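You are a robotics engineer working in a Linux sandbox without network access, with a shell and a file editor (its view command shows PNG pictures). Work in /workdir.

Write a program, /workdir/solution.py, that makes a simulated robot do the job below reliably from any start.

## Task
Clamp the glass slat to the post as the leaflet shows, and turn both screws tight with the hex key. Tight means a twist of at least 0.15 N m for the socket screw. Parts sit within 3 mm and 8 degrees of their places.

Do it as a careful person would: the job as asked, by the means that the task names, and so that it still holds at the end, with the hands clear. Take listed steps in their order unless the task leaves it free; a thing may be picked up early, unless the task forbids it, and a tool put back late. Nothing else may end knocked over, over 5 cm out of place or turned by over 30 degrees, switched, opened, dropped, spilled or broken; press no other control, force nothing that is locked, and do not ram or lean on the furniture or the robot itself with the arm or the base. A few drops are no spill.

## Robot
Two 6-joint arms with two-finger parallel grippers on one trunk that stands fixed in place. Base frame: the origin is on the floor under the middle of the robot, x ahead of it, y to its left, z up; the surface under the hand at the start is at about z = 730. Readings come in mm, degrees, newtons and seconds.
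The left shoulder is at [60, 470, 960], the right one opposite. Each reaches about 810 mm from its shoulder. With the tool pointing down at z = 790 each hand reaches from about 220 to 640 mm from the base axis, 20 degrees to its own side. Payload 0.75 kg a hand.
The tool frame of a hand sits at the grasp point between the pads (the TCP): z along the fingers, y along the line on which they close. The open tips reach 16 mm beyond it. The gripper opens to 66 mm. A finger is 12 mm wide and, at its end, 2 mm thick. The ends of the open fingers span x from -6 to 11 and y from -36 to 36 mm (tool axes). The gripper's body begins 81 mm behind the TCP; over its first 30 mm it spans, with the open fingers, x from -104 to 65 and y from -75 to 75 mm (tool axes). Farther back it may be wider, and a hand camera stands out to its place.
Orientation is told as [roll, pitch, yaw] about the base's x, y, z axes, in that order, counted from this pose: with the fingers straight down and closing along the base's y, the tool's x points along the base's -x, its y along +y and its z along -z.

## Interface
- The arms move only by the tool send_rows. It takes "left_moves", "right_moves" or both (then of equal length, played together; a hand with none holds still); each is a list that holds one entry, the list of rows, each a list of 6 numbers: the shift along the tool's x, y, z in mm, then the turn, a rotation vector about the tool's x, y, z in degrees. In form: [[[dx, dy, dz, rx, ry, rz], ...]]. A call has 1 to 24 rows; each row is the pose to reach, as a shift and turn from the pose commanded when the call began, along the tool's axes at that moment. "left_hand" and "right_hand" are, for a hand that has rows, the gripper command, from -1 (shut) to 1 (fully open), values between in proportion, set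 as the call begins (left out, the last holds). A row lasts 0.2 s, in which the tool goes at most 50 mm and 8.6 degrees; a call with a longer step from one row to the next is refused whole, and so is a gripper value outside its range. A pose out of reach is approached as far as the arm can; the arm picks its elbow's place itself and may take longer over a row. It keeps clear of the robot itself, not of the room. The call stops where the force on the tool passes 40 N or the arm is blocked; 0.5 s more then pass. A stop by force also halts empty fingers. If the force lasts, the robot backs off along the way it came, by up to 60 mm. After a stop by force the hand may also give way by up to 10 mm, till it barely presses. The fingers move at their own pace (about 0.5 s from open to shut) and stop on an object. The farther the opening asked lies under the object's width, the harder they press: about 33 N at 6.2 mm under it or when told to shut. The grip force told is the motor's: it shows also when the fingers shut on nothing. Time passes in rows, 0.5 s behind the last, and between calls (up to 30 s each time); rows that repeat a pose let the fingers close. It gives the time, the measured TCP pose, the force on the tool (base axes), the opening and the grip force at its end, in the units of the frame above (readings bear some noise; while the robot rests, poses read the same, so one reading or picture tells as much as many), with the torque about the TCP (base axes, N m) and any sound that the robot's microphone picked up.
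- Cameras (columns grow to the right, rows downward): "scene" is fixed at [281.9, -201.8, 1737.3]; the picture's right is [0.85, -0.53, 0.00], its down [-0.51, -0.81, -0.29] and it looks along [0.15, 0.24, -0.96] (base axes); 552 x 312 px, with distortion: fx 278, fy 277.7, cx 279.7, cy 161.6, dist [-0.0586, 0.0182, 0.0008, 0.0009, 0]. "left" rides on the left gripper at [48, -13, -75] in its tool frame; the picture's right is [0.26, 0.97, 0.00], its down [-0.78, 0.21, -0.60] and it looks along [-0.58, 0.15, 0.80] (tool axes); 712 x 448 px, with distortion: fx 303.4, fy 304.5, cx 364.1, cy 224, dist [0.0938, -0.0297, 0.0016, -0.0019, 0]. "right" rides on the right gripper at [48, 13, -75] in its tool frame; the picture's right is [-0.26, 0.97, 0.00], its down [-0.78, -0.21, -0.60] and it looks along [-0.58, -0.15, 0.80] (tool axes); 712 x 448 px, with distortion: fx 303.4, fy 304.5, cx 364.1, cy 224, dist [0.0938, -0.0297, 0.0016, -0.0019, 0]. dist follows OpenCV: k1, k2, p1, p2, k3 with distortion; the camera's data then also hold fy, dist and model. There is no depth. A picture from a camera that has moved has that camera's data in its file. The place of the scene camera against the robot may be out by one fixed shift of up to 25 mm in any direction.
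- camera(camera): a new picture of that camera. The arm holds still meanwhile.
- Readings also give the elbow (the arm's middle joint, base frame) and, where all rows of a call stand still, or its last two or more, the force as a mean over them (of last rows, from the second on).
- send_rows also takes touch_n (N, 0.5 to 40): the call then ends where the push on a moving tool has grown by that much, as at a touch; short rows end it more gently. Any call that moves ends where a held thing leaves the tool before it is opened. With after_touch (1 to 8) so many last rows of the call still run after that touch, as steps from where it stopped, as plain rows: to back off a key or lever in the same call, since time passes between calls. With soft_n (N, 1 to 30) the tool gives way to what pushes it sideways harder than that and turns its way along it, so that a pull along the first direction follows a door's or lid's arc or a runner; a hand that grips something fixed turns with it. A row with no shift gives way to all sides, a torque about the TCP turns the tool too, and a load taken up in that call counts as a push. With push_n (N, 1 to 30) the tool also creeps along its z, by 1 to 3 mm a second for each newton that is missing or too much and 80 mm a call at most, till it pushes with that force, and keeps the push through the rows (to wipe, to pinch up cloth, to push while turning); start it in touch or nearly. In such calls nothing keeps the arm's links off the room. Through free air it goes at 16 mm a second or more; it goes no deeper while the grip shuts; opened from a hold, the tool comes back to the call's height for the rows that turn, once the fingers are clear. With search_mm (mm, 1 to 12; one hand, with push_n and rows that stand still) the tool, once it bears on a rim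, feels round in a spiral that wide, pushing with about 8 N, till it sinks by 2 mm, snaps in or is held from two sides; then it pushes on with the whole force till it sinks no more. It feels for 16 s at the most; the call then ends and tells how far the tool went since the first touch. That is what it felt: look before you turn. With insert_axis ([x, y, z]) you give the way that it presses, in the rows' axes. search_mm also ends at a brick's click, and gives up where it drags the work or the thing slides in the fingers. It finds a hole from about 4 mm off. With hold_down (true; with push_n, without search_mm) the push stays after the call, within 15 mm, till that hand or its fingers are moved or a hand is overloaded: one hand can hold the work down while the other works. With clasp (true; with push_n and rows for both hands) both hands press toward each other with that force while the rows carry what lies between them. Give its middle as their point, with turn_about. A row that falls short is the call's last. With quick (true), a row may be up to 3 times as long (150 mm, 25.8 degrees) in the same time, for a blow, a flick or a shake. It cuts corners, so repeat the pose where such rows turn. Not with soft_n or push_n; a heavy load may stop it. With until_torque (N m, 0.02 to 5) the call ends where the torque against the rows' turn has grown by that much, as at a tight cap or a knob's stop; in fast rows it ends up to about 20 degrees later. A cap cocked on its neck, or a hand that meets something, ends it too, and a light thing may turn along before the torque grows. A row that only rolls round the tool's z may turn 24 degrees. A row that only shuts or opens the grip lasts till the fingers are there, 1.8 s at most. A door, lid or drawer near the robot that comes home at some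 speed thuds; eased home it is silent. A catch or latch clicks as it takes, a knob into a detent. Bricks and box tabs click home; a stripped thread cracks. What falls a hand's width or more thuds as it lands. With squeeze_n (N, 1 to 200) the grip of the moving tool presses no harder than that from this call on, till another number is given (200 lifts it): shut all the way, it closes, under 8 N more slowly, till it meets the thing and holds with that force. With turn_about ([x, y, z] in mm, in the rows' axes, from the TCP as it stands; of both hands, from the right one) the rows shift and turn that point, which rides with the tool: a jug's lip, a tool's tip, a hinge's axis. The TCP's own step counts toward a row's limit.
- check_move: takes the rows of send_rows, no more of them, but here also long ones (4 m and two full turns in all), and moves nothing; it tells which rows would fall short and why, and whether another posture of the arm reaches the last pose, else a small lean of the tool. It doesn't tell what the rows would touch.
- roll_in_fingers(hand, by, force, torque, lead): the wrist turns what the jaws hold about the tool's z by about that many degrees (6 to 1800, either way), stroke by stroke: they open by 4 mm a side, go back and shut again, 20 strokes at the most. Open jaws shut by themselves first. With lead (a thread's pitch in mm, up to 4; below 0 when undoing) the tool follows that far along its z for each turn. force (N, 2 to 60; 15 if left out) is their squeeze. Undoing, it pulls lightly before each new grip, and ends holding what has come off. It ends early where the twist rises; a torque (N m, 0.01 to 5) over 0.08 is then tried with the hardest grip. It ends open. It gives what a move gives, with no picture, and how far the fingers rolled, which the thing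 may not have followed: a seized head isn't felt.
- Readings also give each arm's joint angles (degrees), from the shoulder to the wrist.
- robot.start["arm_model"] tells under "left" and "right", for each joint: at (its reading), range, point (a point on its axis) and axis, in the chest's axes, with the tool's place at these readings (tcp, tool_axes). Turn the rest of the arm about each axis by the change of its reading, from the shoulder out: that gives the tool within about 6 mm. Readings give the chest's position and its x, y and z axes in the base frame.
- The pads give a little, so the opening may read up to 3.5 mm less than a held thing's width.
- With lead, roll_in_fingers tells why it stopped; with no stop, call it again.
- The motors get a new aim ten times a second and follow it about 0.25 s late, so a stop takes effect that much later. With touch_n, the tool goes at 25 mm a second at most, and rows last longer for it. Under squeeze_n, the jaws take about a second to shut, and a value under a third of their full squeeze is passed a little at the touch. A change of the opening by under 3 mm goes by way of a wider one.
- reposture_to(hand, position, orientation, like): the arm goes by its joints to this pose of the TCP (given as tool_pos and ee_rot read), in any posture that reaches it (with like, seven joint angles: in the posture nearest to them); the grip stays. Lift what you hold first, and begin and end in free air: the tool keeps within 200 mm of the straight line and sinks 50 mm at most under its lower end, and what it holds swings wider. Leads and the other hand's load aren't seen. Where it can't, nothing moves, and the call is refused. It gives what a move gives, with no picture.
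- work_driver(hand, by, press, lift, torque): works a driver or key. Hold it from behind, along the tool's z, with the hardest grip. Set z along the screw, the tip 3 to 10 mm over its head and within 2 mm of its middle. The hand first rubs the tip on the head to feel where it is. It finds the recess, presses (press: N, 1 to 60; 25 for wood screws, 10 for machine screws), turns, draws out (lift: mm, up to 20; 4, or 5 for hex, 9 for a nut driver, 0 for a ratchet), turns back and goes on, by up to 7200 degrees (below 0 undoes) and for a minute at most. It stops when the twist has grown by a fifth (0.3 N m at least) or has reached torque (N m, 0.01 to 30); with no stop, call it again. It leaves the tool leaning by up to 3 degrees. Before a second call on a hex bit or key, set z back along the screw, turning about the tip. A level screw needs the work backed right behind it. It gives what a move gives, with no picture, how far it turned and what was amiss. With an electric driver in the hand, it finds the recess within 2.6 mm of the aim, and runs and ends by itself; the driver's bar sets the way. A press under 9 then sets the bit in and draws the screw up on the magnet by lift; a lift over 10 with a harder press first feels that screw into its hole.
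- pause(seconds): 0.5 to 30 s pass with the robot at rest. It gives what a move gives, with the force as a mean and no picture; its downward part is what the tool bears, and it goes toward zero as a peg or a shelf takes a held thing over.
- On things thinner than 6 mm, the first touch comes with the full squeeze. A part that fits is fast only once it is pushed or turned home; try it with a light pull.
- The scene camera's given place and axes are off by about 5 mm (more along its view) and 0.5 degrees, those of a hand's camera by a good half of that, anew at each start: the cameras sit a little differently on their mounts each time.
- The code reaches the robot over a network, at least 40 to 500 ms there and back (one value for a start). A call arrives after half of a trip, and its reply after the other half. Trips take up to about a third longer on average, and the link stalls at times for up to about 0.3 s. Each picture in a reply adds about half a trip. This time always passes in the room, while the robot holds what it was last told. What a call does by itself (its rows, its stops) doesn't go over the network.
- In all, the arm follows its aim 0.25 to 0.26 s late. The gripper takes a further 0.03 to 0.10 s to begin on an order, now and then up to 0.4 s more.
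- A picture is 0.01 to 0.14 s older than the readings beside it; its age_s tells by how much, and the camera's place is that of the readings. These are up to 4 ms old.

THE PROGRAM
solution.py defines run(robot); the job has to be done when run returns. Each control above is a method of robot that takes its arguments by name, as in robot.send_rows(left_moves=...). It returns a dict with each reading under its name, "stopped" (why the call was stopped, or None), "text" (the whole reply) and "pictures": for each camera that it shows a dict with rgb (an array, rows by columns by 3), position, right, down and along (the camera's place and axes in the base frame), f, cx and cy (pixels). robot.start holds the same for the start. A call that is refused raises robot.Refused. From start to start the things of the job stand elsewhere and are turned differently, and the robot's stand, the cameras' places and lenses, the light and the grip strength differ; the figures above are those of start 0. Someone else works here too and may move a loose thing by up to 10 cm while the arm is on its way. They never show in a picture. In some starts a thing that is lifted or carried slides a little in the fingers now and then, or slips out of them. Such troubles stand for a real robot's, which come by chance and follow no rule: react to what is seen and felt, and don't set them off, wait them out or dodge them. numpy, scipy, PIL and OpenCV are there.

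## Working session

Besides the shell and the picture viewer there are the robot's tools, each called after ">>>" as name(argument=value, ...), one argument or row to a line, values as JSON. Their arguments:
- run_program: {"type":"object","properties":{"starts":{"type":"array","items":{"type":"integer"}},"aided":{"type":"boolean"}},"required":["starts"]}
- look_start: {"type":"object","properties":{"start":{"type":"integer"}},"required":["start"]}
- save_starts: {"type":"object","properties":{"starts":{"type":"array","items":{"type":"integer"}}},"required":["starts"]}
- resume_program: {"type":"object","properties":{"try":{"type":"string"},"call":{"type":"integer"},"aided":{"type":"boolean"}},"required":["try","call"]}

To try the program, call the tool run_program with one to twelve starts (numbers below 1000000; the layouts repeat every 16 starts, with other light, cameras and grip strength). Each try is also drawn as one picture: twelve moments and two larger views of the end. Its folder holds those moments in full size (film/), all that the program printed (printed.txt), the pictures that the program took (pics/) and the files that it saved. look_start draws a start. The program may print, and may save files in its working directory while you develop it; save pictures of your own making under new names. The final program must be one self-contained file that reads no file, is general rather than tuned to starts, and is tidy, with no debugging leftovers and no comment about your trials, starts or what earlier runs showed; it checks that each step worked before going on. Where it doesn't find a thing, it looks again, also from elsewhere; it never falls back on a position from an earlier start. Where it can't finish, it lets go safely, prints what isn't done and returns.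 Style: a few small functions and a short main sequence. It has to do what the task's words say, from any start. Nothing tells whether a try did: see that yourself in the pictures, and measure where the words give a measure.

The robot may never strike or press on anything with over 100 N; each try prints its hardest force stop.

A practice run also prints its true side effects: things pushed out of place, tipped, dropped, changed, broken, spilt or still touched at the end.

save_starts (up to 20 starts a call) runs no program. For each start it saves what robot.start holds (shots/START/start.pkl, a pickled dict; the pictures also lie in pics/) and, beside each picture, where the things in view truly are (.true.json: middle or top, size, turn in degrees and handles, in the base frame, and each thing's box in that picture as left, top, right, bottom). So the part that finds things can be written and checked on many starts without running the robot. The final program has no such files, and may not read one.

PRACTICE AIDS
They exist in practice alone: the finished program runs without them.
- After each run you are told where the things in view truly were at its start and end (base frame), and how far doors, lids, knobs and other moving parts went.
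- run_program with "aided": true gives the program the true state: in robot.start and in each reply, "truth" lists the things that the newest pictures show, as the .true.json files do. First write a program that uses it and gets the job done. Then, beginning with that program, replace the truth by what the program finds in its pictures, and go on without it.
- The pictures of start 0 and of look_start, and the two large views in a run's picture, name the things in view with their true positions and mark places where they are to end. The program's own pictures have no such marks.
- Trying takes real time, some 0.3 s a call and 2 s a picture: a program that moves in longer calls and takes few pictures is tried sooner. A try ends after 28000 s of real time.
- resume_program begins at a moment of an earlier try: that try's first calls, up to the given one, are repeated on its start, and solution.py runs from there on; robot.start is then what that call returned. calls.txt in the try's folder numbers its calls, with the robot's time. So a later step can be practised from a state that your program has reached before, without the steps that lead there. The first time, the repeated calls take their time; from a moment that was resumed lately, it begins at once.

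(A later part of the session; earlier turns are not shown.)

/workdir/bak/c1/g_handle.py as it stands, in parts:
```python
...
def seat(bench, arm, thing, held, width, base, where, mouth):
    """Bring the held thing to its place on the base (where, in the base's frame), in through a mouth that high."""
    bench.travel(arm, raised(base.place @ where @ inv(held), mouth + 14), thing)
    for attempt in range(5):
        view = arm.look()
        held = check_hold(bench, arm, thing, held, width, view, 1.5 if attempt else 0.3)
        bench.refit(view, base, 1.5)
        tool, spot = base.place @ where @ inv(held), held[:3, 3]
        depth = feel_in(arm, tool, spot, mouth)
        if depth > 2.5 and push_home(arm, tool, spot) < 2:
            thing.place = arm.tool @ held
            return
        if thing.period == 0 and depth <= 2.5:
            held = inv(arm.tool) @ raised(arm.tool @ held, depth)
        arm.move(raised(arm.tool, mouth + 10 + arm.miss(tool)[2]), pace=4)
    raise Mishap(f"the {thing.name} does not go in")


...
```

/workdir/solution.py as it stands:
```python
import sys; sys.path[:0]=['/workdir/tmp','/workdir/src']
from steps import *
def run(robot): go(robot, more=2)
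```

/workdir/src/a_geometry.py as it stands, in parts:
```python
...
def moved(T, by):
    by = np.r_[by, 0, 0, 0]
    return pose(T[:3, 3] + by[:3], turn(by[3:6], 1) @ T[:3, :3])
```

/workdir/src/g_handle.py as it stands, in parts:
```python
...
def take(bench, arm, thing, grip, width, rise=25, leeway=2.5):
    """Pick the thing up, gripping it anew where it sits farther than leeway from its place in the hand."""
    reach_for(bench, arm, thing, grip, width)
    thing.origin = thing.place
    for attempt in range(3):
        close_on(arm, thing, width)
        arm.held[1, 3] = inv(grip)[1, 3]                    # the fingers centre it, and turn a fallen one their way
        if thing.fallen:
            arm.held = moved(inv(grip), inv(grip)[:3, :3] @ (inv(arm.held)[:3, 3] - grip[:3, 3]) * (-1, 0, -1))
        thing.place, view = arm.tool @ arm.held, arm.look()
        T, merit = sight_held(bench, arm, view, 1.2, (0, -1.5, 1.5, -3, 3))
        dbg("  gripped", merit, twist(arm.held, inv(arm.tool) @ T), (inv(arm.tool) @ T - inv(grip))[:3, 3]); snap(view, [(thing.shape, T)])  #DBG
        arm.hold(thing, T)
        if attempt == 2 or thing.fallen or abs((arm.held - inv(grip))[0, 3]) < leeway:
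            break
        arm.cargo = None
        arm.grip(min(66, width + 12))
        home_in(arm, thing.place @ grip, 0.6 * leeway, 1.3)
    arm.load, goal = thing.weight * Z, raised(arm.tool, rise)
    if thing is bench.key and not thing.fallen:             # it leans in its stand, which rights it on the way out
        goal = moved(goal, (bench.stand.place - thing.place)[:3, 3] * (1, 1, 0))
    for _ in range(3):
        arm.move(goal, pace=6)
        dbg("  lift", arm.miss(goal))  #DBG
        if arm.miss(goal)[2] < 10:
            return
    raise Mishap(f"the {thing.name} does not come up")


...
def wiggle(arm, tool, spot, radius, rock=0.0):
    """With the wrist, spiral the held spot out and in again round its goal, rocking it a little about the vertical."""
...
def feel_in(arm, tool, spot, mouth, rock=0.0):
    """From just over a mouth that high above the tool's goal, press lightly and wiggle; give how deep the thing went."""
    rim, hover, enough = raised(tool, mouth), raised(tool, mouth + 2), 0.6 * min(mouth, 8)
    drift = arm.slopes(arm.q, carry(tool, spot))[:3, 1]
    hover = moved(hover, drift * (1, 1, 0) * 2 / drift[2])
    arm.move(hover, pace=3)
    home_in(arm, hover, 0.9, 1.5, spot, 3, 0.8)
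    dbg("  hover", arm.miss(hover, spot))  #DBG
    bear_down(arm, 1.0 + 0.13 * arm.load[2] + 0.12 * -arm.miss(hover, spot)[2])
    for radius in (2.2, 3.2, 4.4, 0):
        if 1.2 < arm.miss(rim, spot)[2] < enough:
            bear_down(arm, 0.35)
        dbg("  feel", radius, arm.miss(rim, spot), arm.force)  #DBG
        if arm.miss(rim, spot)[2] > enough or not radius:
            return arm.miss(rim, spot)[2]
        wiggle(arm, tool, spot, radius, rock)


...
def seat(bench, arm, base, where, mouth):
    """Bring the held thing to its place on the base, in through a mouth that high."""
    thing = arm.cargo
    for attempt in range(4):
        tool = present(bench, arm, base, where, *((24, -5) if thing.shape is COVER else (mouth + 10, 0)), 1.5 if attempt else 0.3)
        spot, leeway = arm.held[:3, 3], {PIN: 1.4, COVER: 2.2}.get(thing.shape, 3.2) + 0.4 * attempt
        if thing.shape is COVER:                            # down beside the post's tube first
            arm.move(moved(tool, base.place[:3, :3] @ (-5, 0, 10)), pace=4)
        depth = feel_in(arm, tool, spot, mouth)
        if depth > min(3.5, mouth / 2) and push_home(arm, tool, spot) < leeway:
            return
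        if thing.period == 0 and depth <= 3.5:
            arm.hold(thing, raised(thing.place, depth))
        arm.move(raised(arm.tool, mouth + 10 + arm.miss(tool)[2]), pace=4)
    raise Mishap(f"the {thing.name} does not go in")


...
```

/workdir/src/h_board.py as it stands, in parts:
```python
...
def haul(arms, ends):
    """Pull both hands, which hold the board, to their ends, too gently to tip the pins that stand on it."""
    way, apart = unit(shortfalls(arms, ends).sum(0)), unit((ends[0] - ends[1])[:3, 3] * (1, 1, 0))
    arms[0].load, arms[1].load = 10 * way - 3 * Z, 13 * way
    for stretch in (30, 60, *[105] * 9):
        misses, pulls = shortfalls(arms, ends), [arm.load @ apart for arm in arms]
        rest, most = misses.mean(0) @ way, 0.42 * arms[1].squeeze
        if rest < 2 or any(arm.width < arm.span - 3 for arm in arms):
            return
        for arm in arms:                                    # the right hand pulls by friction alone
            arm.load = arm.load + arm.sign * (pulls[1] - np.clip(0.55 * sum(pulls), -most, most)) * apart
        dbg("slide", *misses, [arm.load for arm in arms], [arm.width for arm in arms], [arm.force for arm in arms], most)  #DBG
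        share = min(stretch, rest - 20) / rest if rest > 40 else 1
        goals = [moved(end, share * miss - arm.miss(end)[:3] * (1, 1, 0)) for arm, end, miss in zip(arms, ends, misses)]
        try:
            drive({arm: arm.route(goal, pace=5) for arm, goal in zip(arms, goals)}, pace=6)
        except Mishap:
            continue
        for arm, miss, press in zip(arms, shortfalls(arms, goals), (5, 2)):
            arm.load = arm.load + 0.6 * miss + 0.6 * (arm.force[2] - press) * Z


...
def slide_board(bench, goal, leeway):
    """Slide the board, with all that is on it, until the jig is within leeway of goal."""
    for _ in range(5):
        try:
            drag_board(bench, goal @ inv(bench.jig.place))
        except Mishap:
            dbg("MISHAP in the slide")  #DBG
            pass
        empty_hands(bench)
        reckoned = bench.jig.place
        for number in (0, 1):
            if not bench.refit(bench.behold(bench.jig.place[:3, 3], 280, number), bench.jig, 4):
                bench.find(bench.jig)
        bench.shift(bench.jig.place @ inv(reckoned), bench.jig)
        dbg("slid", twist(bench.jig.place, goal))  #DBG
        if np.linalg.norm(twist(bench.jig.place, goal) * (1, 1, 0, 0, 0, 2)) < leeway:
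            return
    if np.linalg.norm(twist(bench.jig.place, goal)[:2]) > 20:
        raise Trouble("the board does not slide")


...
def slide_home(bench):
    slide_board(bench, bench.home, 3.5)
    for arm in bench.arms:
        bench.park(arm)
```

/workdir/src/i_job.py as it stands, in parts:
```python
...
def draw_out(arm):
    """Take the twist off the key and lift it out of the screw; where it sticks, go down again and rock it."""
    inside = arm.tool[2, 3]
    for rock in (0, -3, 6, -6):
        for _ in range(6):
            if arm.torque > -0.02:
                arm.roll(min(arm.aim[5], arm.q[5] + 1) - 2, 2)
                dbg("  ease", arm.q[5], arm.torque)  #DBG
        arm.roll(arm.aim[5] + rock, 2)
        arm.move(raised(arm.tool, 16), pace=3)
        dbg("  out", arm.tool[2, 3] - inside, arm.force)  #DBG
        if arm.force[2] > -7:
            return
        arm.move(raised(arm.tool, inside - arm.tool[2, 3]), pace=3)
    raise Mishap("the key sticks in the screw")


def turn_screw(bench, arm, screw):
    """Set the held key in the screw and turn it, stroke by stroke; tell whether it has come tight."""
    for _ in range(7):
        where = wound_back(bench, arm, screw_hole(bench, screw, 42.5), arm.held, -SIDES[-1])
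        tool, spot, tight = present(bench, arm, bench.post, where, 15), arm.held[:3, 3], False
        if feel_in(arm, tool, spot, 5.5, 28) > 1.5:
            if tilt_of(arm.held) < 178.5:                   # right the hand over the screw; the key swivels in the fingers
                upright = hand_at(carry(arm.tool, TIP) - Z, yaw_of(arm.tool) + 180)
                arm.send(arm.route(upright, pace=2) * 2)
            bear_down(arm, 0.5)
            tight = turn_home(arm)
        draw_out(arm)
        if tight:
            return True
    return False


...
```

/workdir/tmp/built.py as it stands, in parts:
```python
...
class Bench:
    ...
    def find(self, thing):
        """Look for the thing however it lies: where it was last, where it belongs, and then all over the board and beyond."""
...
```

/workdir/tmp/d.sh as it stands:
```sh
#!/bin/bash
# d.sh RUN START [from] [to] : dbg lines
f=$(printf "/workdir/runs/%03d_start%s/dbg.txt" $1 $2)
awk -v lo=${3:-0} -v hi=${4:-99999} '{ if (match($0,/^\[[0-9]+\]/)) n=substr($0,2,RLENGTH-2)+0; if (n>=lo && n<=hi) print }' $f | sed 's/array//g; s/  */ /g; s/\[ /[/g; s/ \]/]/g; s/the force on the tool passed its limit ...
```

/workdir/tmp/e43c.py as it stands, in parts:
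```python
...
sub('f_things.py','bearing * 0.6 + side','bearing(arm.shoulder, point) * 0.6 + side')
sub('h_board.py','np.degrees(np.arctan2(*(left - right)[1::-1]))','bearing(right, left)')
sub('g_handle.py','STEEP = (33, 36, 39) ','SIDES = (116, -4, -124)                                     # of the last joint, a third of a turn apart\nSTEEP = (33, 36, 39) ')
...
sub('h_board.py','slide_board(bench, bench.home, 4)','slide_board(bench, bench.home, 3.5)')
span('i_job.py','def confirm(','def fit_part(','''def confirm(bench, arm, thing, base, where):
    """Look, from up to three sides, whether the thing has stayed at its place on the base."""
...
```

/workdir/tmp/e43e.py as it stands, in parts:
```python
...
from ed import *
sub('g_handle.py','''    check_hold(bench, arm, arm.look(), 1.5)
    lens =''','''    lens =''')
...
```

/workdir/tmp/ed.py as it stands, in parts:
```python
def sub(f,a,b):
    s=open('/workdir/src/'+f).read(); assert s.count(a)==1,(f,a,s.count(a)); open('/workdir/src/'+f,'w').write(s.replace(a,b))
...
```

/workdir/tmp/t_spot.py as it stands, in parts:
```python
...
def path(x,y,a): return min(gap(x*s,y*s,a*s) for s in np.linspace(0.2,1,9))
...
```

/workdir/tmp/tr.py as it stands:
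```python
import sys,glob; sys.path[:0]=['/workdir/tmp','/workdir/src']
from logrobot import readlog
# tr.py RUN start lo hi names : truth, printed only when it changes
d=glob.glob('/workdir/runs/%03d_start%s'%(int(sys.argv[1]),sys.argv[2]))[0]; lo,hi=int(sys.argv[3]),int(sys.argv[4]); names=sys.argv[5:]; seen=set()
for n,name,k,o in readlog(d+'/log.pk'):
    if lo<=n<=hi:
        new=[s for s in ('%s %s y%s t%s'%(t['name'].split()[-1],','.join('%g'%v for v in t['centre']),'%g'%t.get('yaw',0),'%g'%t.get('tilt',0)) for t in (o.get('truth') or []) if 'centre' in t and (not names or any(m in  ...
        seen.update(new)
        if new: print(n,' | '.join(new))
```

```bash
cd /workdir; ls runs/042_start37 runs/042_start37/film | head -40; python3 -c "
from PIL import Image; im=Image.open('runs/042_start37/film.png'); print(im.size)"
```

```text
runs/042_start37:
calls.txt
dbg.txt
film
film.png
log.pk
pics
printed.txt
solution.py
state_0093_found.pkl
state_0121_stow1.pkl
state_0151_stow2.pkl
state_0202_slid.pkl
state_0229_post.pkl
state_0258_pin1.pkl
state_0283_pins.pkl
state_0354_pad1.pkl
state_0385_pads.pkl
state_0413_glass.pkl
state_0458_cover1.pkl
state_0487_covers.pkl
state_0549_screw1.pkl
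state_0621_screws.pkl
state_0697_tight.pkl
state_0769_home.pkl
v0030.jpg
v0032.jpg
v0034.jpg
v0036.jpg
v0038.jpg
v0040.jpg
v0043.jpg
v0045.jpg
v0048.jpg
v0050.jpg
v0052.jpg
v0054.jpg
v0056.jpg
v0058.jpg
v0060.jpg
(1280, 1000)
```

View /workdir/runs/044_start49/film.png

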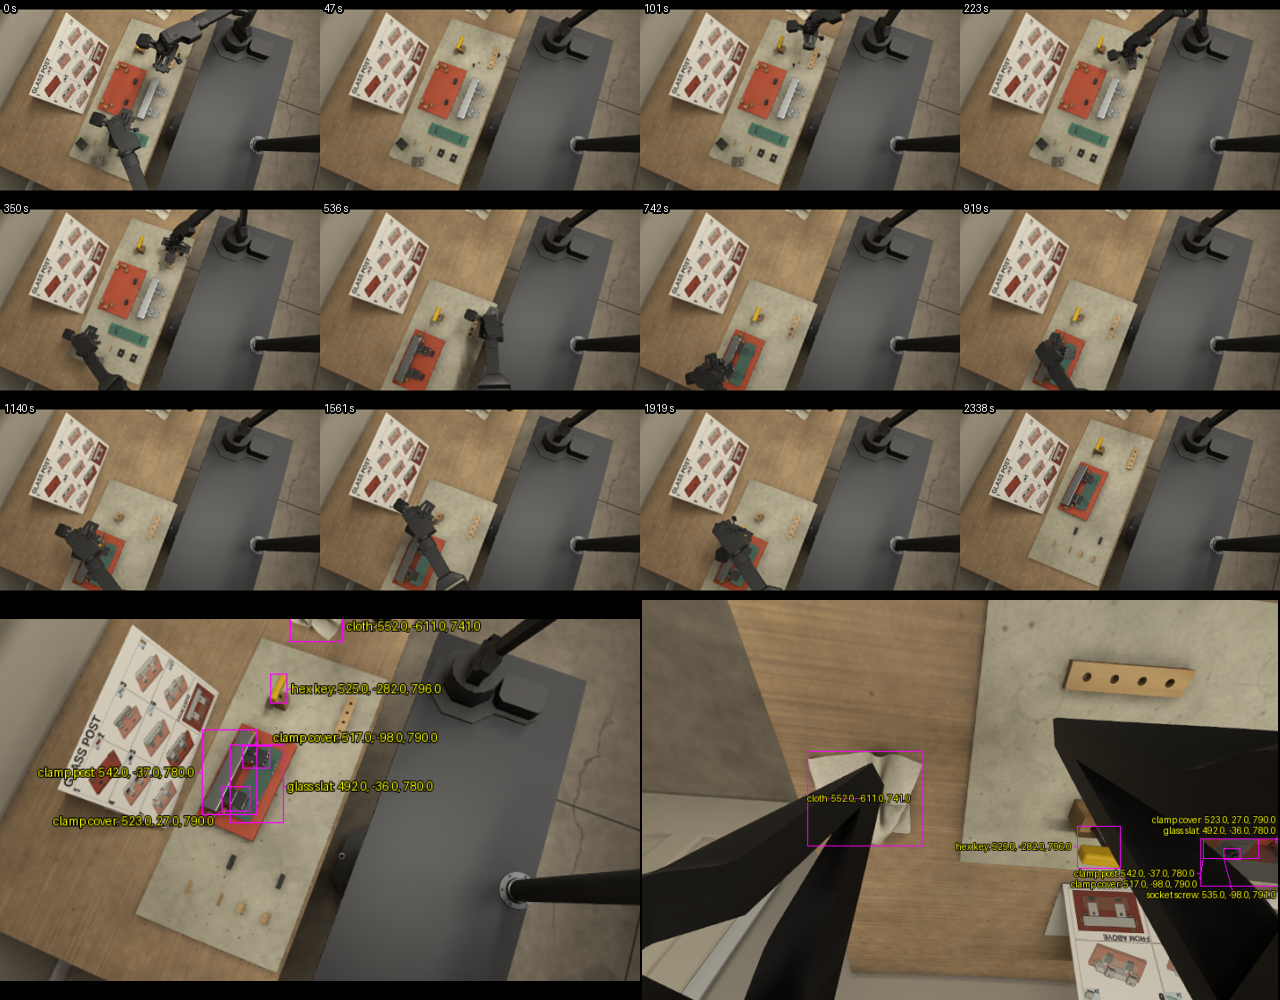

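```bash
cd /workdir; W=170 bash tmp/d.sh 44 50 383 405; python3 tmp/tr.py 044 50 380 410 cover | cut -c1-160; for s in 41 44 46 47 48 49 50 51 53 54 55 61; do echo -n "$s rolled torque: "; grep rolled runs/044_start$s/dbg.txt | awk '{printf "%s ", $NF}'; echo -n " | out z: "; grep "  out " runs/044_start$s/dbg.txt | sed 's/.* \([-0-9.]*\)\]$/\1/' | tr '\n' ' '; echo; done
```

```text
[383] refit post 0.72 [-0.08 0.05 -0.06 0.17]
[383] refit glass 0.84 [1. 1.14 -0.05 0.01 0. 0.01]
[383] fitted glass [1. 1.14 -0.05 0.01 0. 0.01]
[383] MARK glass
[385] refit cover 0.69 [1.12 1.14 1.41 -1.99]
[387] refit cover 0.63 [-0.25 0.43 0.83 1.59]
[388] reach cover [0.22 0.22 -1.15 0.07 -0.03 -0.14]
[390] width 43.7 44
[391] gripped 0.65 [-0.74 -0.03 1.84 0.07 -0.86 0.83] [-0.14 -0.03 -0.62]
[392] ! send_rows stopped in row 5 (left hand): the held thing left the tool; the commanded pose is now the measured one | 
[392] MISHAP stopped in row 5 (left hand): the held thing left the tool; the commanded pose is now the measured one
[394] open 26.0 [-1.9 0.4 1.1] [596.1 589.34 794.72]
[395] off [-2.65 -0.24 -10.75 -0.22 1.27 -0.03]
[397] refit jig 0.79 [-0.81 0.43 -0.02 0.]
[399] refit cover 0.3 [-3.35 -4.2 -1.46 1.22]
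[401] find cover 0 0.64 [592.16 576.84 743.05]
[403] close 0.73 [592. 577.39 743.29] -100 7 0.72 0.65
380 cover 473,680,751 y-132 t7 | cover 592,600,751 y169 t7
389 cover 590,601,751 y168 t7
390 cover 590,601,751 y169 t7
392 cover 589,598,751 y170 t7
410 cover 588,598,751 y169 t7
41 rolled torque: 0.08 0.01 0.03 0.03 0.05 -0.03 0.02 -0.02  | out z: -4.7 -3.9 
44 rolled torque: 0.04 0.0 0.02 0.02 0.0 -0.01 0.01 0.04  | out z: -5.1 -4.9 -4.8 -17.8 -4.4 
46 rolled torque: -0.01 0.0 0.07 -0.01 -0.04 0.05 0.02  | out z: -5.6 -5.4 -4.4 -5.3 -4.6 -5.7 -6.2 
47 rolled torque: 0.01 0.03 0.05 0.03 0.02 0.07  | out z: -5.8 -5.9 -5.2 -5.8 -5.3 -5.8 
48 rolled torque: 0.01 0.08 -0.02 -0.04 0.02 0.06  | out z: -3.4 -4.8 -4.7 -4.2 -3.9 -4.1  -4.5 
49 rolled torque: -0.04 0.09 0.02 -0.01 0.06 0.0 0.0 -0.04 0.08  | out z: -5.2 -3.9 -4.5 -5.6 -4.5 -4.9 -4.6 -4.9 -5.4 -4.7 -4.7 -3.9 
50 rolled torque: 0.04 0.03 0.04 0.02 0.01 0.04 0.01  | out z: -4.9 -5.1  -5.2 -5.6 
51 rolled torque: 0.02 0.06 0.01 0.04 0.05 0.0 0.0 0.07  | out z: -4.7 -4.9 -5.2 -5.8 
53 rolled torque: -0.04 -0.01 0.02 0.05 0.05 0.04 0.07 0.01  | out z: -4.9 -5.5 -4.4 
54 rolled torque: 0.0 0.0 0.09 0.0 0.07 0.08 0.04 -0.01  | out z: -5.4 -5.3 -5.7 -4.6 -5.2 
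55 rolled torque: 0.05 0.01 -0.04 0.0 0.07 0.04 0.03 0.0  | out z: -5.3 -5.7 -5.4 -5.1 -6.4 
61 rolled torque: 0.02 0.07 -0.02 0.02 -0.04 -0.02 0.08  | out z: -5.2 -5.3 -4.6  -4.2 -4.5 
```

```bash
cd /workdir; cat > tmp/tq.py <<'E'
import sys,glob,pickle,re,numpy as np
run=int(sys.argv[1])
for d in sorted(glob.glob('/workdir/runs/%03d_start*'%run),key=lambda d:int(d.split('start')[1])):
    out=[];cur=[]
    for l in open(d+'/dbg.txt'):
        w=l.split()
        if len(w)>2 and w[1]=='t': cur.append('%.0f:%.1f:%.2f'%(float(w[2]),float(w[3]),float(w[4])))
        elif len(w)>2 and w[1]=='ease' and cur: cur.append('e%.0f:%.2f'%(float(w[2]),float(w[3])))
        elif cur: out.append(' '.join(cur[-9:])); cur=[]
    print(d.split('start')[1],' | '.join(out))
E
python3 tmp/tq.py 44
```

```text
41 150:1.1:0.15 153:1.7:0.32 e152:0.02 e150:0.00 e148:-0.01 e146:-0.03 | 127:0.3:0.06 129:1.9:0.34 e128:0.01 e126:-0.04
44 126:1.6:0.04 129:2.3:0.31 e127:-0.01 e126:-0.08 | 106:2.2:0.22 110:2.4:0.32 e108:-0.04
46 -32:1.1:0.02 -30:1.8:0.23 -26:1.7:0.33 e-28:0.01 e-29:-0.03 | -24:0.4:0.01 -21:1.3:0.29 -18:1.6:0.33 e-19:0.02 e-21:0.02 e-23:-0.06
47 -66:1.3:0.03 -63:1.9:0.17 -60:2.5:0.27 -56:2.5:0.34 e-58:0.00 e-60:-0.03 | 100:0.9:0.06 102:1.7:0.19 106:1.9:0.36 e104:-0.02
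48 -74:0.7:0.03 -72:1.8:0.22 -68:1.9:0.28 -65:1.9:0.39 e-66:-0.05 | 21:0.8:0.03 24:1.6:0.24 27:1.8:0.31 e26:-0.01 e24:0.01 e22:0.00 e20:-0.03
49 117:0.3:0.02 119:1.7:0.27 122:1.9:0.40 e121:0.02 e119:-0.03 | -109:0.9:0.00 -107:2.2:0.41 e-108:0.02 e-110:-0.02
50 -68:1.1:0.18 -65:1.3:0.29 -62:1.7:0.30 e-63:0.00 e-65:-0.03 | -73:0.6:0.03 -70:1.4:0.24 -67:1.8:0.30 e-68:-0.05
51 -82:0.8:0.01 -79:1.7:0.22 -76:2.2:0.41 e-77:0.04 e-79:-0.02 | 24:0.6:0.03 27:1.4:0.25 30:1.6:0.32 e29:0.00 e27:-0.03
53 142:0.5:0.01 145:1.6:0.29 148:1.9:0.35 e147:0.01 e145:0.00 e143:0.03 e141:0.01 e139:0.00 e137:0.01 | 102:0.9:0.07 105:1.9:0.33 e103:-0.02
54 116:0.7:0.01 119:1.7:0.32 e118:-0.02 | -111:2.2:0.50 e-112:0.08 e-114:-0.01 e-115:-0.02
55 30:0.6:0.06 33:1.6:0.33 e32:0.03 e30:-0.02 | 143:0.5:0.08 146:1.6:0.29 149:1.9:0.35 e148:0.02 e146:-0.06
61 -27:0.9:0.13 -24:1.6:0.27 -21:1.9:0.36 e-22:0.01 e-24:0.02 e-26:0.00 e-28:0.01 e-30:-0.04 | -105:2.4:0.34 e-106:-0.02
```

```bash
cd /workdir; mkdir -p bak/c5; cp src/*.py bak/c5/; cat > tmp/e1.py <<'E'
import sys; sys.path.insert(0,'tmp')
from ed import *
sub('g_handle.py','''    for radius in (2.2, 3.2, 4.4, 0):
        if 1.2''','''    spirals = [(2.2, 0, 0), (3.2, 0, 0), *[(3.2, 1.8, 0), (3.2, -0.9, 1.6), (3.2, -0.9, -1.6)] * bool(rock), (4.4, 0, 0)]
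    for number, (radius, x, y) in enumerate([*spirals, (0, 0, 0)]):
        if 1.2''')
sub('g_handle.py','        wiggle(arm, tool, spot, radius, rock)','        wiggle(arm, moved(tool, (x, y, 0)), spot, radius, rock * (-1) ** number)')
sub('i_job.py','''        for _ in range(6):
            if arm.torque > -0.02:''','''        for step in range(5):
            if step < 2 - bool(rock) or arm.torque > 0.08:''')
sub('i_job.py','    for _ in range(7):\n        where = wound_back','    for _ in range(8):\n        where = wound_back')
sub('i_job.py','''    for attempt in range(3):
        for screw in loose * (attempt > 0):''','''    for attempt in range(4):
        for screw in loose * (attempt == 2):''')
sub('h_board.py','''    for _ in range(5):
        try:
            drag_board''','''    for attempt in range(5):
        try:
            if attempt:
                bench.find(bench.rack)
            drag_board''')
sub('h_board.py','if rest < 2 or','if rest < 1 or')
sub('h_board.py','bench.home, 3.5)','bench.home, 3)')
E
python3 tmp/e1.py; cat src/a_geometry.py src/b_vision.py src/c_shapes.py; cat tmp/build.py
```

```text
import copy
import re

import cv2
import numpy as np
from scipy.spatial.transform import Rotation

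from devtools import dbg, snap, mark  #DBG
cv2.setNumThreads(1)
X, Y, Z = np.eye(3)


# ---------------------------------------------------------------- poses (4 x 4, mm)

def turn(axis, degrees):
    return cv2.Rodrigues(np.radians(np.asarray(axis, float) * degrees))[0]


def pose(position=(0, 0, 0), rotation=np.eye(3)):
    T = np.eye(4)
    T[:3, :3], T[:3, 3] = rotation, position
    return T


def flat(x, y, z, yaw=0.0):
    return pose((x, y, z), turn(Z, yaw))


def inv(T):
    return pose(-T[:3, :3].T @ T[:3, 3], T[:3, :3].T)


def carry(T, points):
    return np.asarray(points, float) @ T[:3, :3].T + T[:3, 3]


def unit(v):
    return v / (np.linalg.norm(v, axis=-1, keepdims=True) + 1e-12)


def yaw_of(T):
    return np.degrees(np.arctan2(T[1, 0], T[0, 0]))


def bearing(start, end):
    return np.degrees(np.arctan2(end[1] - start[1], end[0] - start[0]))


def tilt_of(T):
    return np.degrees(np.arccos(np.clip(T[2, 2], -1, 1)))


def wrap(degrees, period=360):
    return (degrees + period / 2) % period - period / 2


def twist(T, goal):
    """Shift (mm) and turn (degrees, about T's origin, in base axes) that lead from T to goal."""
    spin = Rotation.from_matrix(goal[:3, :3] @ T[:3, :3].T).as_rotvec(degrees=True)
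    return np.r_[goal[:3, 3] - T[:3, 3], spin]


def moved(T, by):
    by = np.r_[by, 0, 0, 0]
    return pose(T[:3, 3] + by[:3], turn(by[3:6], 1) @ T[:3, :3])
from a_geometry import *


# ---------------------------------------------------------------- shapes and their fit to a picture

class Shape:
    """Sample points on the edges of a rigid thing, and the blocks that hide what lies behind it."""

    def __init__(self, spacing=3.0):
        self.spacing, self.blocks = spacing, []
        self.edges = np.zeros((0, 14))          # point, tangent, two face normals, rounding, weight

    def add(self, points, tangents, face_a, face_b, rounding=0.0, weight=1.0):
        n = len(points)
        columns = [np.broadcast_to(np.asarray(v, float), (n, 3)) for v in (points, tangents, face_a, face_b)]
        self.edges = np.vstack([self.edges, np.hstack(columns + [np.full((n, 2), (rounding, weight))])])
        return self

    def line(self, a, b, face_a, face_b, rounding=0.0, weight=1.0, count=None):
        a, b = np.array(a, float), np.array(b, float)
        count = count or max(2, round(np.linalg.norm(b - a) / self.spacing))
        points = a + (b - a) * ((np.arange(count) + 0.5) / count)[:, None]
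        return self.add(points, unit(b - a), face_a, face_b, rounding, weight)

    def box(self, low, high, rounding=0.0, weight=1.0):
        self.blocks.append((np.add(low, 0.3 * rounding), np.subtract(high, 0.3 * rounding)))
        ends = np.array([low, high], float) + [[rounding], [-rounding]]
        for k in range(3):
            i, j = (k + 1) % 3, (k + 2) % 3
            for u in (0, 1):
                for v in (0, 1):
                    a = np.zeros(3)
                    a[i], a[j], a[k] = ends[u, i], ends[v, j], ends[0, k]
                    b = a + np.eye(3)[k] * (ends[1, k] - ends[0, k])
                    self.line(a, b, np.eye(3)[i] * (2 * u - 1), np.eye(3)[j] * (2 * v - 1), rounding, weight)
        return self

    def ring(self, centre, radius, face=Z, outer=False, weight=1.0, count=20):
        """The rim of a hole, or with outer the end of a rod."""
        angle = np.arange(count) * 2 * np.pi / count
        out = np.c_[np.cos(angle), np.sin(angle), np.zeros(count)]
        return self.add(centre + radius * out, np.cross(Z, out), face, out if outer else face, 0, weight)

    def rod(self, x, y, low, high, radius, weight=1.0):
        for side in (radius, -radius):
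            self.line((x, y, low), (x, y, high), (0, 0, 0), (0, 0, 0), side, weight)
        return self

    def core(self, half, low, high):
        """A block without edges, inside a rod."""
        self.blocks.append((np.array([-half, -half, low]), np.array([half, half, high])))
        return self

    def done(self, *skin):
        """Finish the shape with some points that show its colour."""
        self.skin, self.points = np.array(skin, float), self.edges[:, :3]
        self.low, self.high = self.points.min(0), self.points.max(0)
        self.middle, self.radius = (self.low + self.high) / 2, np.linalg.norm(self.high - self.low) / 2
        return self

    def weigh(self, factor, where):
        """Count so much more, or less, on the edges whose points (x, y, z) pass the test."""
        self.edges[where(*self.edges[:, :3].T), 13] *= factor
        return self

    def gap(self, T, points):
        """How near the points come to the shape's footprint at T."""
        return (abs(carry(inv(T), points) - self.middle) - (self.high - self.low) / 2)[:, :2].max(1).min()

    def holds(self, T, points, margin=0.0):
        """Whether any of the points is inside the shape at T, or within margin beside it."""
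        points, margin = carry(inv(T), np.atleast_2d(points)), (margin, margin, 0)
        return any(((low - margin < points) & (points < high + margin)).all(1).any() for low, high in self.blocks)

    def outline(self, eye):
        """Points and tangents of the edges as they show from eye, and their weights (0: hidden)."""
        point, tangent, face_a, face_b = (self.edges[:, i:i + 3] for i in (0, 3, 6, 9))
        rounding, weight = self.edges[:, 12], self.edges[:, 13]
        view = unit(eye - point)
        a, b = (face_a * view).sum(1), (face_b * view).sum(1)
        rod = ~face_a.any(1)
        across, middle = unit(np.cross(tangent, view)), unit(face_a + face_b)
        across *= np.where((across * middle).sum(1) < 0, -1, 1)[:, None]
        crease = (a > 0) & (b > 0)
        point = point + rounding[:, None] * np.where(crease[:, None], middle, across)
        shown = rod | (np.maximum(a, b) > 0.05)
        return point, tangent, weight * shown * np.interp(crease * rounding, (0.5, 1.5, 3, 3.5), (1, 0.2, 0.2, 0)) * ~self.hides(eye, point)

    def hides(self, eye, points, margin=-0.25):
        hidden = np.zeros(len(points), bool)
        step = 1 / (eye - points + 1e-9)
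        for low, high in self.blocks:
            a, b = (low - margin - points) * step, (high + margin - points) * step
            enter, leave = np.minimum(a, b).max(1), np.maximum(a, b).min(1)
            hidden |= (enter < leave) & (leave > 0) & (enter < 1)
        return hidden


class View:
    """A picture, the pose of its camera, and which pixels show the room rather than the fingers."""

    def __init__(self, picture, camera=None):
        self.rgb = np.asarray(picture["rgb"], np.float32)
        self.focal = np.array([picture["f"], picture.get("fy", picture["f"])])
        self.centre = np.array([picture["cx"], picture["cy"]])
        self.dist = np.array(picture.get("dist", np.zeros(5)), float)
        axes = np.array([picture["right"], picture["down"], picture["along"]], float).T
        self.camera = pose(picture["position"], Rotation.from_matrix(axes).as_matrix()) if camera is None else camera
        self.free = np.ones(self.rgb.shape[:2], np.uint8)
        self.tone = cv2.GaussianBlur(60 * np.log(self.rgb + 25), (0, 0), 0.7)

    def tint(self, colour):
        return colour(*np.moveaxis(self.rgb + 8, -1, 0)) & (self.free > 0)

    def only(self, mask):
        """The same view with no edges but those of the mask."""
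        view = copy.copy(self)
        view.tone = cv2.GaussianBlur(np.float32(mask) * 60, (0, 0), 1.5)[..., None].repeat(2, 2)
        return view

    def without(self, others):
        """The same view, blind along the edges of the others (shape, pose)."""
        view = copy.copy(self)
        view.free = self.free.copy()
        for shape, T in others:
            _, pixels, normals, _ = self.edges_of(shape, T, [other for other in others if other[1] is not T])
            along = 5 * normals[:, ::-1] * (1, -1)
            cv2.polylines(view.free, np.int32(np.stack([pixels - along, pixels + along], 1).round()), False, 0, 4)
        return view

    def project(self, points):
        p = carry(inv(self.camera), points)
        xy = np.clip(p[..., :2] / np.maximum(p[..., 2:], 1), -1.7, 1.7)
        x, y = xy[..., 0], xy[..., 1]
        k1, k2, p1, p2, k3 = self.dist
        r = x * x + y * y
        gain = 1 + r * (k1 + r * (k2 + r * k3))
        bent = np.stack([x * gain + 2 * p1 * x * y + p2 * (r + 2 * x * x),
                         y * gain + p1 * (r + 2 * y * y) + 2 * p2 * x * y], -1)
        return np.where((r < 2.5)[..., None] & (p[..., 2:] > 1), bent * self.focal + self.centre, -99)

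    def rays(self, pixels):
        seen = (np.asarray(pixels, float).reshape(-1, 1, 2) - self.centre) / self.focal
        xy = cv2.undistortPoints(seen, np.eye(3), self.dist).reshape(-1, 2)
        return unit(np.c_[xy, np.ones(len(xy))] @ self.camera[:3, :3].T)

    def on_plane(self, pixels, z):
        eye, rays = self.camera[:3, 3], self.rays(pixels)
        return eye + rays * ((z - eye[2]) / np.minimum(rays[:, 2:], -0.05))

    def sample(self, image, pixels, mode=cv2.INTER_LINEAR):
        grid = np.asarray(pixels, np.float32)
        if len(grid) == 0:
            return np.zeros(0)
        found = cv2.remap(image, grid.reshape(len(grid), -1, 2), None, mode)
        return found.reshape(grid.shape[:-1] + image.shape[2:])

    def shows(self, pixels, border=4):
        inside = ((pixels > border) & (pixels < np.array(self.free.shape[::-1]) - 1 - border)).all(-1)
        return inside & (self.sample(self.free, pixels, cv2.INTER_NEAREST) > 0)

    def open_to(self, points, others, margin=0.3):
        """Which of the points none of the others (shape, pose) hides."""
        free = np.ones(len(points), bool)
        for other, place in others:
            free &= ~other.hides(carry(inv(place), self.camera[:3, 3]), carry(inv(place), points), np.array([margin, margin, 0.3]))
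        return free

    def edges_of(self, shape, T, others=(), through=False):
        """The shape's visible edge points in the room, their pixels, normals in the picture and weights."""
        points, tangents, weight = shape.outline(carry(inv(T), self.camera[:3, 3]))
        points, tangents = carry(T, points), tangents @ T[:3, :3].T
        pixels = self.project(points)
        along = self.project(points + 0.5 * tangents) - pixels
        keep = (weight > 0) & (self.shows(pixels) | through & (pixels[:, 0] != -99)) & (np.linalg.norm(along, axis=1) > 0.08)
        keep &= self.open_to(points, others)
        return points[keep], pixels[keep], unit(along[keep]) @ [[0, 1], [-1, 0]], weight[keep]

    def steps(self, pixels, normals, reach):
        """Offsets along the normals, and how sharply the picture changes across each (0 to 1)."""
        offsets = np.arange(-reach - 1, reach + 1.01, 0.5)
        line = pixels[:, None] + offsets[:, None] * normals[:, None]
        side = normals[:, None] @ [[0, 1.5], [-1.5, 0]]
        tone = sum(self.sample(self.tone, line + k * side) for k in (-1, 0, 1)) / 3
        change = np.sqrt(((tone[:, 2:] - tone[:, :-2]) ** 2).mean(2))
        return offsets[1:-1], change * self.shows(line[:, 1:-1], 2)

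    def match(self, pixels, normals, reach):
        """For each edge point, the offset to the likeliest edge of the picture, and its strength."""
        offsets, change = self.steps(pixels, normals, reach)
        left, mid, right = change[:, :-2], change[:, 1:-1], change[:, 2:]
        peak = (mid >= left) & (mid > right) & (left > 0) & (right > 0)
        strength = peak * mid ** 2 / (mid ** 2 + 6)
        best = (strength * mid ** 0.3 * np.exp(-(offsets[1:-1] / reach) ** 2)).argmax(1)
        at = np.arange(len(best)), best
        bend = np.minimum(left[at] - 2 * mid[at] + right[at], -1e-6)
        return offsets[1:-1][best] + np.clip(0.25 * (left[at] - right[at]) / bend, -0.3, 0.3), strength[at]

    def slopes(self, points, normals, origin):
        """How far each edge point moves along its normal per mm and per degree of a twist about origin."""
        here = self.project(points)
        shift = np.stack([((self.project(points + 0.1 * e) - here) * normals).sum(1) for e in (X, Y, Z)], 1) * 10
        return np.c_[shift, np.radians(np.cross(points - origin, shift))]

    def fit(self, shape, guess, spread, others=(), reaches=(8, 6, 4, 3, 2, 2), start=None):
        """The pose near guess (spread: its covariance) that lays the shape on the picture's edges, and the
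        share of its visible edges that are found."""
        prior = np.linalg.inv(spread + 1e-6 * np.eye(6))
        T = guess if start is None else start
        for reach in reaches:
            points, pixels, normals, weight = self.edges_of(shape, T, others)
            if len(points) < 8:
                return guess, 0.0
            offset, strength = self.match(pixels, normals, reach)
            slope, step = self.slopes(points, normals, T[:3, 3]), np.zeros(6)
            for scale in (0.6, 0.4, 0.25):
                trust = weight * strength / (1 + ((offset - slope @ step) / (scale * reach)) ** 2) ** 2 * 2 / reach
                step = np.linalg.solve(slope.T @ (trust[:, None] * slope) + prior,
                                       slope.T @ (trust * offset) + prior @ twist(T, guess))
            T = moved(T, step)
        hit = strength * (abs(offset - slope @ step) < 1.2)
        return T, (weight * hit).sum() / (weight.sum() + 3)

    def best_fit(self, shape, guess, spread, starts, others=(), reaches=(8, 6, 4, 3, 2, 2)):
        return max((self.fit(shape, guess, spread, others, reaches, start) for start in starts), key=lambda fit: fit[1])

    def sweep(self, shape, T, others=(), reach=30):
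        """T shifted across the view to where its outline best meets the picture's edges."""
        points, pixels, normals, weight = self.edges_of(shape, T, others)
        if len(points) < 8:
            return T
        offsets, change = self.steps(pixels, normals, 1.5 * reach)
        change = cv2.GaussianBlur(change ** 2 / (change ** 2 + 12), (0, 0), sigmaX=2.5, sigmaY=0.01)
        axis = np.arange(-reach, reach + 1, 1.5)
        shifts = np.stack(np.meshgrid(axis, axis), -1).reshape(-1, 2)
        column = np.clip(np.rint((shifts @ normals.T - offsets[0]) * 2).astype(int), 0, len(offsets) - 1)
        score = change[np.arange(len(points)), column] @ weight * (1 - 0.1 * (shifts ** 2).sum(1) / reach ** 2)
        middle = np.median(pixels, 0)
        a, b = self.rays([middle, middle + shifts[score.argmax()]])
        return moved(T, (b - a) * np.median(np.linalg.norm(points - self.camera[:3, 3], axis=1)))

    def creases(self, grain):
        """How plain an edge is near each cell of grain pixels, for eight directions of its normal."""
        dx, dy = (cv2.Sobel(self.tone, cv2.CV_32F, *order, scale=1 / 8) for order in ((1, 0), (0, 1)))
        xx, yy, xy = (dx * dx).mean(2), (dy * dy).mean(2), (dx * dy).mean(2)
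        angle, plain = np.arctan2(2 * xy, xx - yy) / 2, self.free * (xx + yy) / (xx + yy + 6)
        plain[[0, -1]] = plain[:, [0, -1]] = 0
        maps = [cv2.dilate(plain * np.cos(angle - k * np.pi / 8) ** 8, np.ones((grain + 1, grain + 1))) for k in range(8)]
        return np.array([cv2.blur(np.float32(one), (grain + 1, grain + 1))[::grain, ::grain] for one in maps])

    def scan(self, shape, rests, middle, reach, tint):
        """Rough poses of a shape that lies in one of the rests within reach of middle, the likeliest first."""
        grain = int(np.clip(shape.radius / 12, 2, 6))
        creases, tint, found = self.creases(grain), cv2.blur(np.float32(tint), (3, 3))[::grain, ::grain], []
        offsets = square(5 * grain + 15, 1.3 * grain)

        def cells(points):
            at = np.rint(self.project(points + offsets[:, None]) / grain).astype(int)
            return np.clip(at[..., 1], 0, len(tint) - 1), np.clip(at[..., 0], 0, tint.shape[1] - 1)

        for spot in square(reach, 10 * grain + 30) + (*middle[:2], 0):
            origin = spot + (0, 0, rests[0][2, 3])
            if np.linalg.norm(origin - self.camera[:3, 3]) > 480 or (abs(self.project(origin) - self.centre) > self.centre + 30).any():
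                continue
            for rest in rests:
                T = moved(rest, spot)
                colour = tint[cells(carry(T, shape.skin))].mean(1)
                if colour.max() < 0.2:
                    continue
                points, _, normals, weight = self.edges_of(shape, T, through=True)
                if len(points) > 8:
                    points, normals, weight = (v[::1 + len(v) // 70] for v in (points, normals, weight))
                    bins = np.rint(np.arctan2(normals[:, 1], normals[:, 0]) * 8 / np.pi).astype(int) % 8
                    score = creases[(bins, *cells(points))] @ weight / weight.sum() * (0.2 + colour)
                    found.append((score.max(), moved(T, offsets[score.argmax()])))
        return [T for _, T in sorted(found, key=lambda one: -one[0])]


def square(half, step):
    axis = np.arange(-(half // step), half // step + 1) * step
    return np.stack(np.meshgrid(axis, axis, 0.0), -1).reshape(-1, 3)


def spread(*sigmas):
    return np.diag(np.square(np.array(sigmas, float)))


def swing(T, frame, *sigmas):
    """The covariance of T that comes of shifts along, and turns about, the axes of a frame."""
    lever = np.eye(6)
    lever[:3, 3:] = np.radians(np.cross(np.eye(3), T[:3, 3] - frame[:3, 3])).T
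    lever = lever @ np.kron(np.eye(2), frame[:3, :3])
    return lever @ spread(*sigmas) @ lever.T
from b_vision import *

# ---------------------------------------------------------------- the things (x away from the robot as assembled)

TABLE, BOARD = 730.0, 742.0
CLAMPS = (-62, 62)                                          # along the post
HOLES = (45.3, 15.1, -15.1, -45.3)                          # along the rack


def jig_shape():
    shape = Shape(6).box((-85, -145, 0), (85, 145, 18), 2.2)
    shape.spacing = 4
    for side in (-1, 1):
        for x0, x1, y0, y1, top in ((-57.5, -44.5, 47.6, 76.5, 34), (10.4, 24.5, 92, 112, 29),
                                    (65.5, 79.6, 92, 112, 29), (31, 59, 115.7, 131.6, 29)):
            shape.box((x0, min(side * y0, side * y1), 18), (x1, max(side * y0, side * y1), top), weight=0.6)
    return shape


def post_shape():
    shape = Shape(5).box((-20, -115, 0), (20, 115, 40), 1.9)
    shape.spacing = 3
    for y in CLAMPS:
        shape.box((-45.9, y - 21.9, 0), (-20, y + 21.9, 20), 0.3).box((-77.9, y - 21.9, 0), (-46, y + 21.9, 10), 0.3)
        shape.ring((-33, y, 20), 4.2).ring((-62, y, 10), 4.4)
    return shape


def finger_shape(width):
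    shape = Shape()
    for side in (-1, 1):
        y = side * width / 2
        shape.line((8.5, y, 15.2), (-1.2, y, 15.2), X, X, count=8, weight=2)
        shape.line((-1.2, y, 15.2), (-19.2, y + side * 4.96, -35), X, X, count=25)
        shape.line((8.5, y + side * 2.3, 15.2), (16.1, y + side * 18.1, -22), X, X, count=25)
    return shape


FINGER_HULLS = [np.array(corners, float) for corners in (
    [(8.5, 0, 15.2), (8.5, 2.3, 15.2), (-1.2, 0, 15.2), (-1.2, 2.3, 15.2), (-19.2, 5, -35), (-27, 7, -57),
     (20, 25, -40), (20, 7, -40), (10, 8, -57)],
    [(22, 6, -42), (22, 27, -42), (25, 6, -50), (25, 27, -50), (25, 6, -58), (25, 27, -58), (20, 6, -64),
     (20, 27, -64), (20, 7, -38), (20, 27, -38), (0, 8, -60)])]
JIG = jig_shape().done(*[(x, y, 18) for x in (-72, -20) for y in (-125, -30, 30, 125)])
POST = post_shape().done((0, -90, 40), (0, 0, 40), (0, 90, 40), (-60, -50, 10), (-60, 50, 10))
PLATE = Shape(6).box((-85, -145, 0), (85, 145, 18), 2.2)
COVER = (Shape(2.5).box((-13, -22, 0), (12, 22, 20), 0.3).box((-45, -22, 9.7), (-13, 22, 20), 0.3)
         .box((-44, -20, 4.3), (-14, 20, 9.7), weight=0.7).ring((0, 0, 20), 4.45, weight=2)
         .weigh(0.15, lambda x, y, z: (abs(x + 13) < 0.5) & (z > 9.5)).done((0, -14, 20), (0, 14, 20), (-30, -12, 20), (-30, 12, 20)))
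PAD = (Shape(2.5).box((-14.82, -19.82, 0.1), (14.82, 19.82, 5.9)).ring((0, 0, 5.9), 4.8)
       .done((-9, -13, 6), (9, -13, 6), (-9, 13, 6), (9, 13, 6)))
GLASS = (Shape(4).box((-29, -105, 0), (29, 105, 8)).ring((14.5, -62, 8), 5, weight=2).ring((14.5, 62, 8), 5, weight=2)
         .done(*[(x, y, 8) for x in (-20, 20) for y in (-95, -30, 30, 95)]))
PIN = (Shape(1.5).rod(0, 0, 1.2, 23.8, 3.9).ring((0, 0, 25), 2.85, outer=True, count=12).ring((0, 0, 1), 3.9, -Z, True)
       .core(2.6, 1.5, 24.5).done(*[(0, 0, z) for z in (4, 10, 16, 22)]))
SCREW = (Shape(1.5).rod(0, 0, 1, 26, 3.9).rod(0, 0, 26, 34, 6.4).ring((0, 0, 34), 6.3, outer=True)
         .ring((0, 0, 0.8), 3.55, -Z, True).core(2.6, 1.5, 26.3).core(5.6, 26.3, 33.7)
         .done((0, 0, 4), (0, 0, 12), (0, 0, 20), (3, 3, 30), (-3, -3, 30)))
KEY = (Shape(2.5).box((-9, -38, 90), (9, 38, 108), 5.5).rod(0, 0, 0, 90, 3.2).weigh(5, lambda x, y, z: abs(y) > 32.2)
       .done((0, -28, 99), (0, 0, 99), (0, 28, 99)))
SHAFT = Shape(2).rod(0, 0, 0, 82, 3.2).done((0, 0, 40))
STAND = Shape(3).box((-18, -18, 0), (18, 18, 45)).done((-10, -10, 45), (10, 10, 45), (0, 0, 20))
RIDGE = Shape(2).box((-3.9, -17.8, 0), (3.9, 17.8, 4)).done((0, -10, 4), (0, 0, 4), (0, 10, 4))
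RACK = Shape(4).box((-14, -65, 0), (14, 65, 11))
for hole in HOLES:
    RACK.ring((0, hole, 11), 4.5, count=12)
RACK.done((0, -58, 11), (0, -30, 11), (0, 0, 11), (0, 30, 11), (0, 58, 11))
RESTS = (Shape(4).box((-201, 195, 0), (-189, 235, 12)).box((-61, 195, 0), (-49, 235, 12))       # of the glass and the pads
         .box((-204, 301, 0), (-186, 329, 7.9)).box((-134, 301, 0), (-116, 329, 7.9)).done((0, 0, 0)))
SLAB = Shape(5).box((-270, -430, -12), (130, 430, 0))
LYING = {PIN: (pose((0, 0, 4), turn(Y, -90)), [(-18, 0, 8), (-12.5, 0, 8)]),       # fallen over: pose, grips (x, yaw, width)
         SCREW: (pose((0, 0, 3.3), turn(Y, -83)), [(-26.3, 0, 13), (-13, 0, 8)]),
         KEY: (pose((0, 0, 3), turn(Y, -86.5)), [(-56, 0, 6.5), (-99, 90, 18)])}


def is_orange(red, green, blue):
    return (red > 1.85 * green) & (red > 2 * blue)


def is_reddish(red, green, blue):
    return red > 1.45 * green


def is_yellow(red, green, blue):
    return (green > 1.65 * blue) & (green > 0.66 * red)


def is_wood(red, green, blue):
    return (red > 1.4 * blue) & (red < 1.7 * green)


def is_green(red, green, blue):
    return green > 1.12 * red


def is_dark(red, green, blue):
    return (np.maximum(red, green) < 80) & (red < 1.4 * blue)


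def is_grey(red, green, blue):
    return (red < 1.5 * blue) & (green < 1.15 * red)
"""Concatenate src/a..i into one self-contained file without the debugging lines."""
import glob,re,sys,ast
out=[]
for f in sorted(glob.glob('/workdir/src/[a-z]_*.py')):
    lines=[l for l in open(f).read().split('\n') if '#DBG' not in l and not re.match(r'from [a-z]_\w+ import \*',l)]
    out.append('\n'.join(lines).strip('\n'))
text='\n\n\n'.join(out)+'\n'
ast.parse(text)
open(sys.argv[1] if sys.argv[1:] else '/workdir/solution.py','w').write(text)
print(len(text.split('\n')),'lines; longest',max(map(len,text.split('\n'))))
```

```bash
cd /workdir; python3 tmp/build.py tmp/built.py; awk 'length>120' tmp/built.py | wc -l; awk 'length>130' tmp/built.py | wc -l; for f in src/[a-i]_*.py; do awk -v f=$f 'length>130 && !/#DBG/ {print f":"FNR": "$0}' $f; done; python3 -m pyflakes tmp/built.py 2>&1 | head; head -c 600 runs/044_start41/calls.txt; sed -n 700,704p runs/044_start41/calls.txt; ls runs/044_start41/pics | wc -l; df -h /workdir | tail -1
```

```text
1758 lines; longest 146
55
14
src/b_vision.py:87:         return point, tangent, weight * shown * np.interp(crease * rounding, (0.5, 1.5, 3, 3.5), (1, 0.2, 0.2, 0)) * ~self.hides(eye, point)
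src/b_vision.py:166:             free &= ~other.hides(carry(inv(place), self.camera[:3, 3]), carry(inv(place), points), np.array([margin, margin, 0.3]))
src/b_vision.py:263:             if np.linalg.norm(origin - self.camera[:3, 3]) > 480 or (abs(self.project(origin) - self.centre) > self.centre + 30).any():
src/c_shapes.py:49:          .weigh(0.15, lambda x, y, z: (abs(x + 13) < 0.5) & (z > 9.5)).done((0, -14, 20), (0, 14, 20), (-30, -12, 20), (-30, 12, 20)))
src/f_things.py:111:         return point[2] < self.ground(point) or any(other.shape.holds(other.place, point, margin) for other in self.besides(thing))
src/f_things.py:117:         return not any(other.shape.holds(other.place, core) or np.linalg.norm(other.middle - middle) < 12 * (other.shape is thing.shape)
src/f_things.py:134:         parts = [(-back, back - 100, -1.2 - 0.36 * back - x, x - 8.5 - 0.2 * back, y - opening / 2 - 2.3 - 0.42 * back, gap / 2 - y),
src/f_things.py:274:         elif thing.shape is not GLASS and self.refit(self.behold(thing.middle, 150 + thing.shape.radius, 1), thing, 3, thing.sure - 0.15):
src/g_handle.py:84:         fits.append(view.best_fit(thing.shape, guess, swing(guess, tips, *doubt), starts, others, (12, 8, 6, 4, 3, 2, 2)[not free:]))
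src/g_handle.py:124:             (sight_held(bench, arm, view, shift, [0], range(0, 25, 8) if thin else range(-4, 25, 4), 2), 0.14 if slender else 0.08)]
src/g_handle.py:145:         starts = [frame @ pose((0, y, 0), turn(X, tilt)) @ inv(frame) @ key.place for y in range(-9, 10, 3) for tilt in range(-12, 13, 2)]
src/g_handle.py:164:     arm.grip(next((opening for opening in openings if bench.clearance(arm.tool, opening, points, gap=arm.width) > 1), min(66, arm.width + 8)))
src/g_handle.py:332:     costs = [(ease(bench, bench.left, T @ grip, width, 40, points), T) for spot in spots[:150:3] for T in thing.rests(spot, 30, True)]
src/h_board.py:121:     for cover in sorted(set(bench.covers) & set(bench.besides()), key=lambda cover: np.linalg.norm((cover.place - bench.ridges[0].place)[:3, 3])):
python3.13: No module named pyflakes
1 3.9 s send_rows
2 4.0 s camera
3 7.9 s send_rows
4 8.0 s camera
5 10.1 s send_rows
6 10.2 s camera
7 12.5 s send_rows
8 12.6 s camera
9 14.8 s send_rows
10 14.9 s camera
11 17.2 s send_rows
12 17.3 s camera
13 19.8 s send_rows
14 19.9 s camera
15 23.2 s send_rows
16 26.6 s send_rows
17 26.7 s camera
18 28.8 s send_rows
19 28.9 s camera
20 31.1 s send_rows
21 31.2 s camera
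22 33.5 s send_rows
23 33.7 s camera
24 37.8 s send_rows
25 37.9 s camera
26 40.6 s send_rows
27 40.7 s camera
28 44.3 s send_rows
29 46.9 s send_rows
30 47.0 s camera
31 51.0 s send_rows
32 51.1 s camera
33 54.6 s send_row700 1246.2 s camera
701 1250.0 s send_rows
702 1252.6 s send_rows
703 1252.7 s camera
704 1254.3 s send_rows
374
/dev/vda        252G  7.0G   75G   9% /
```

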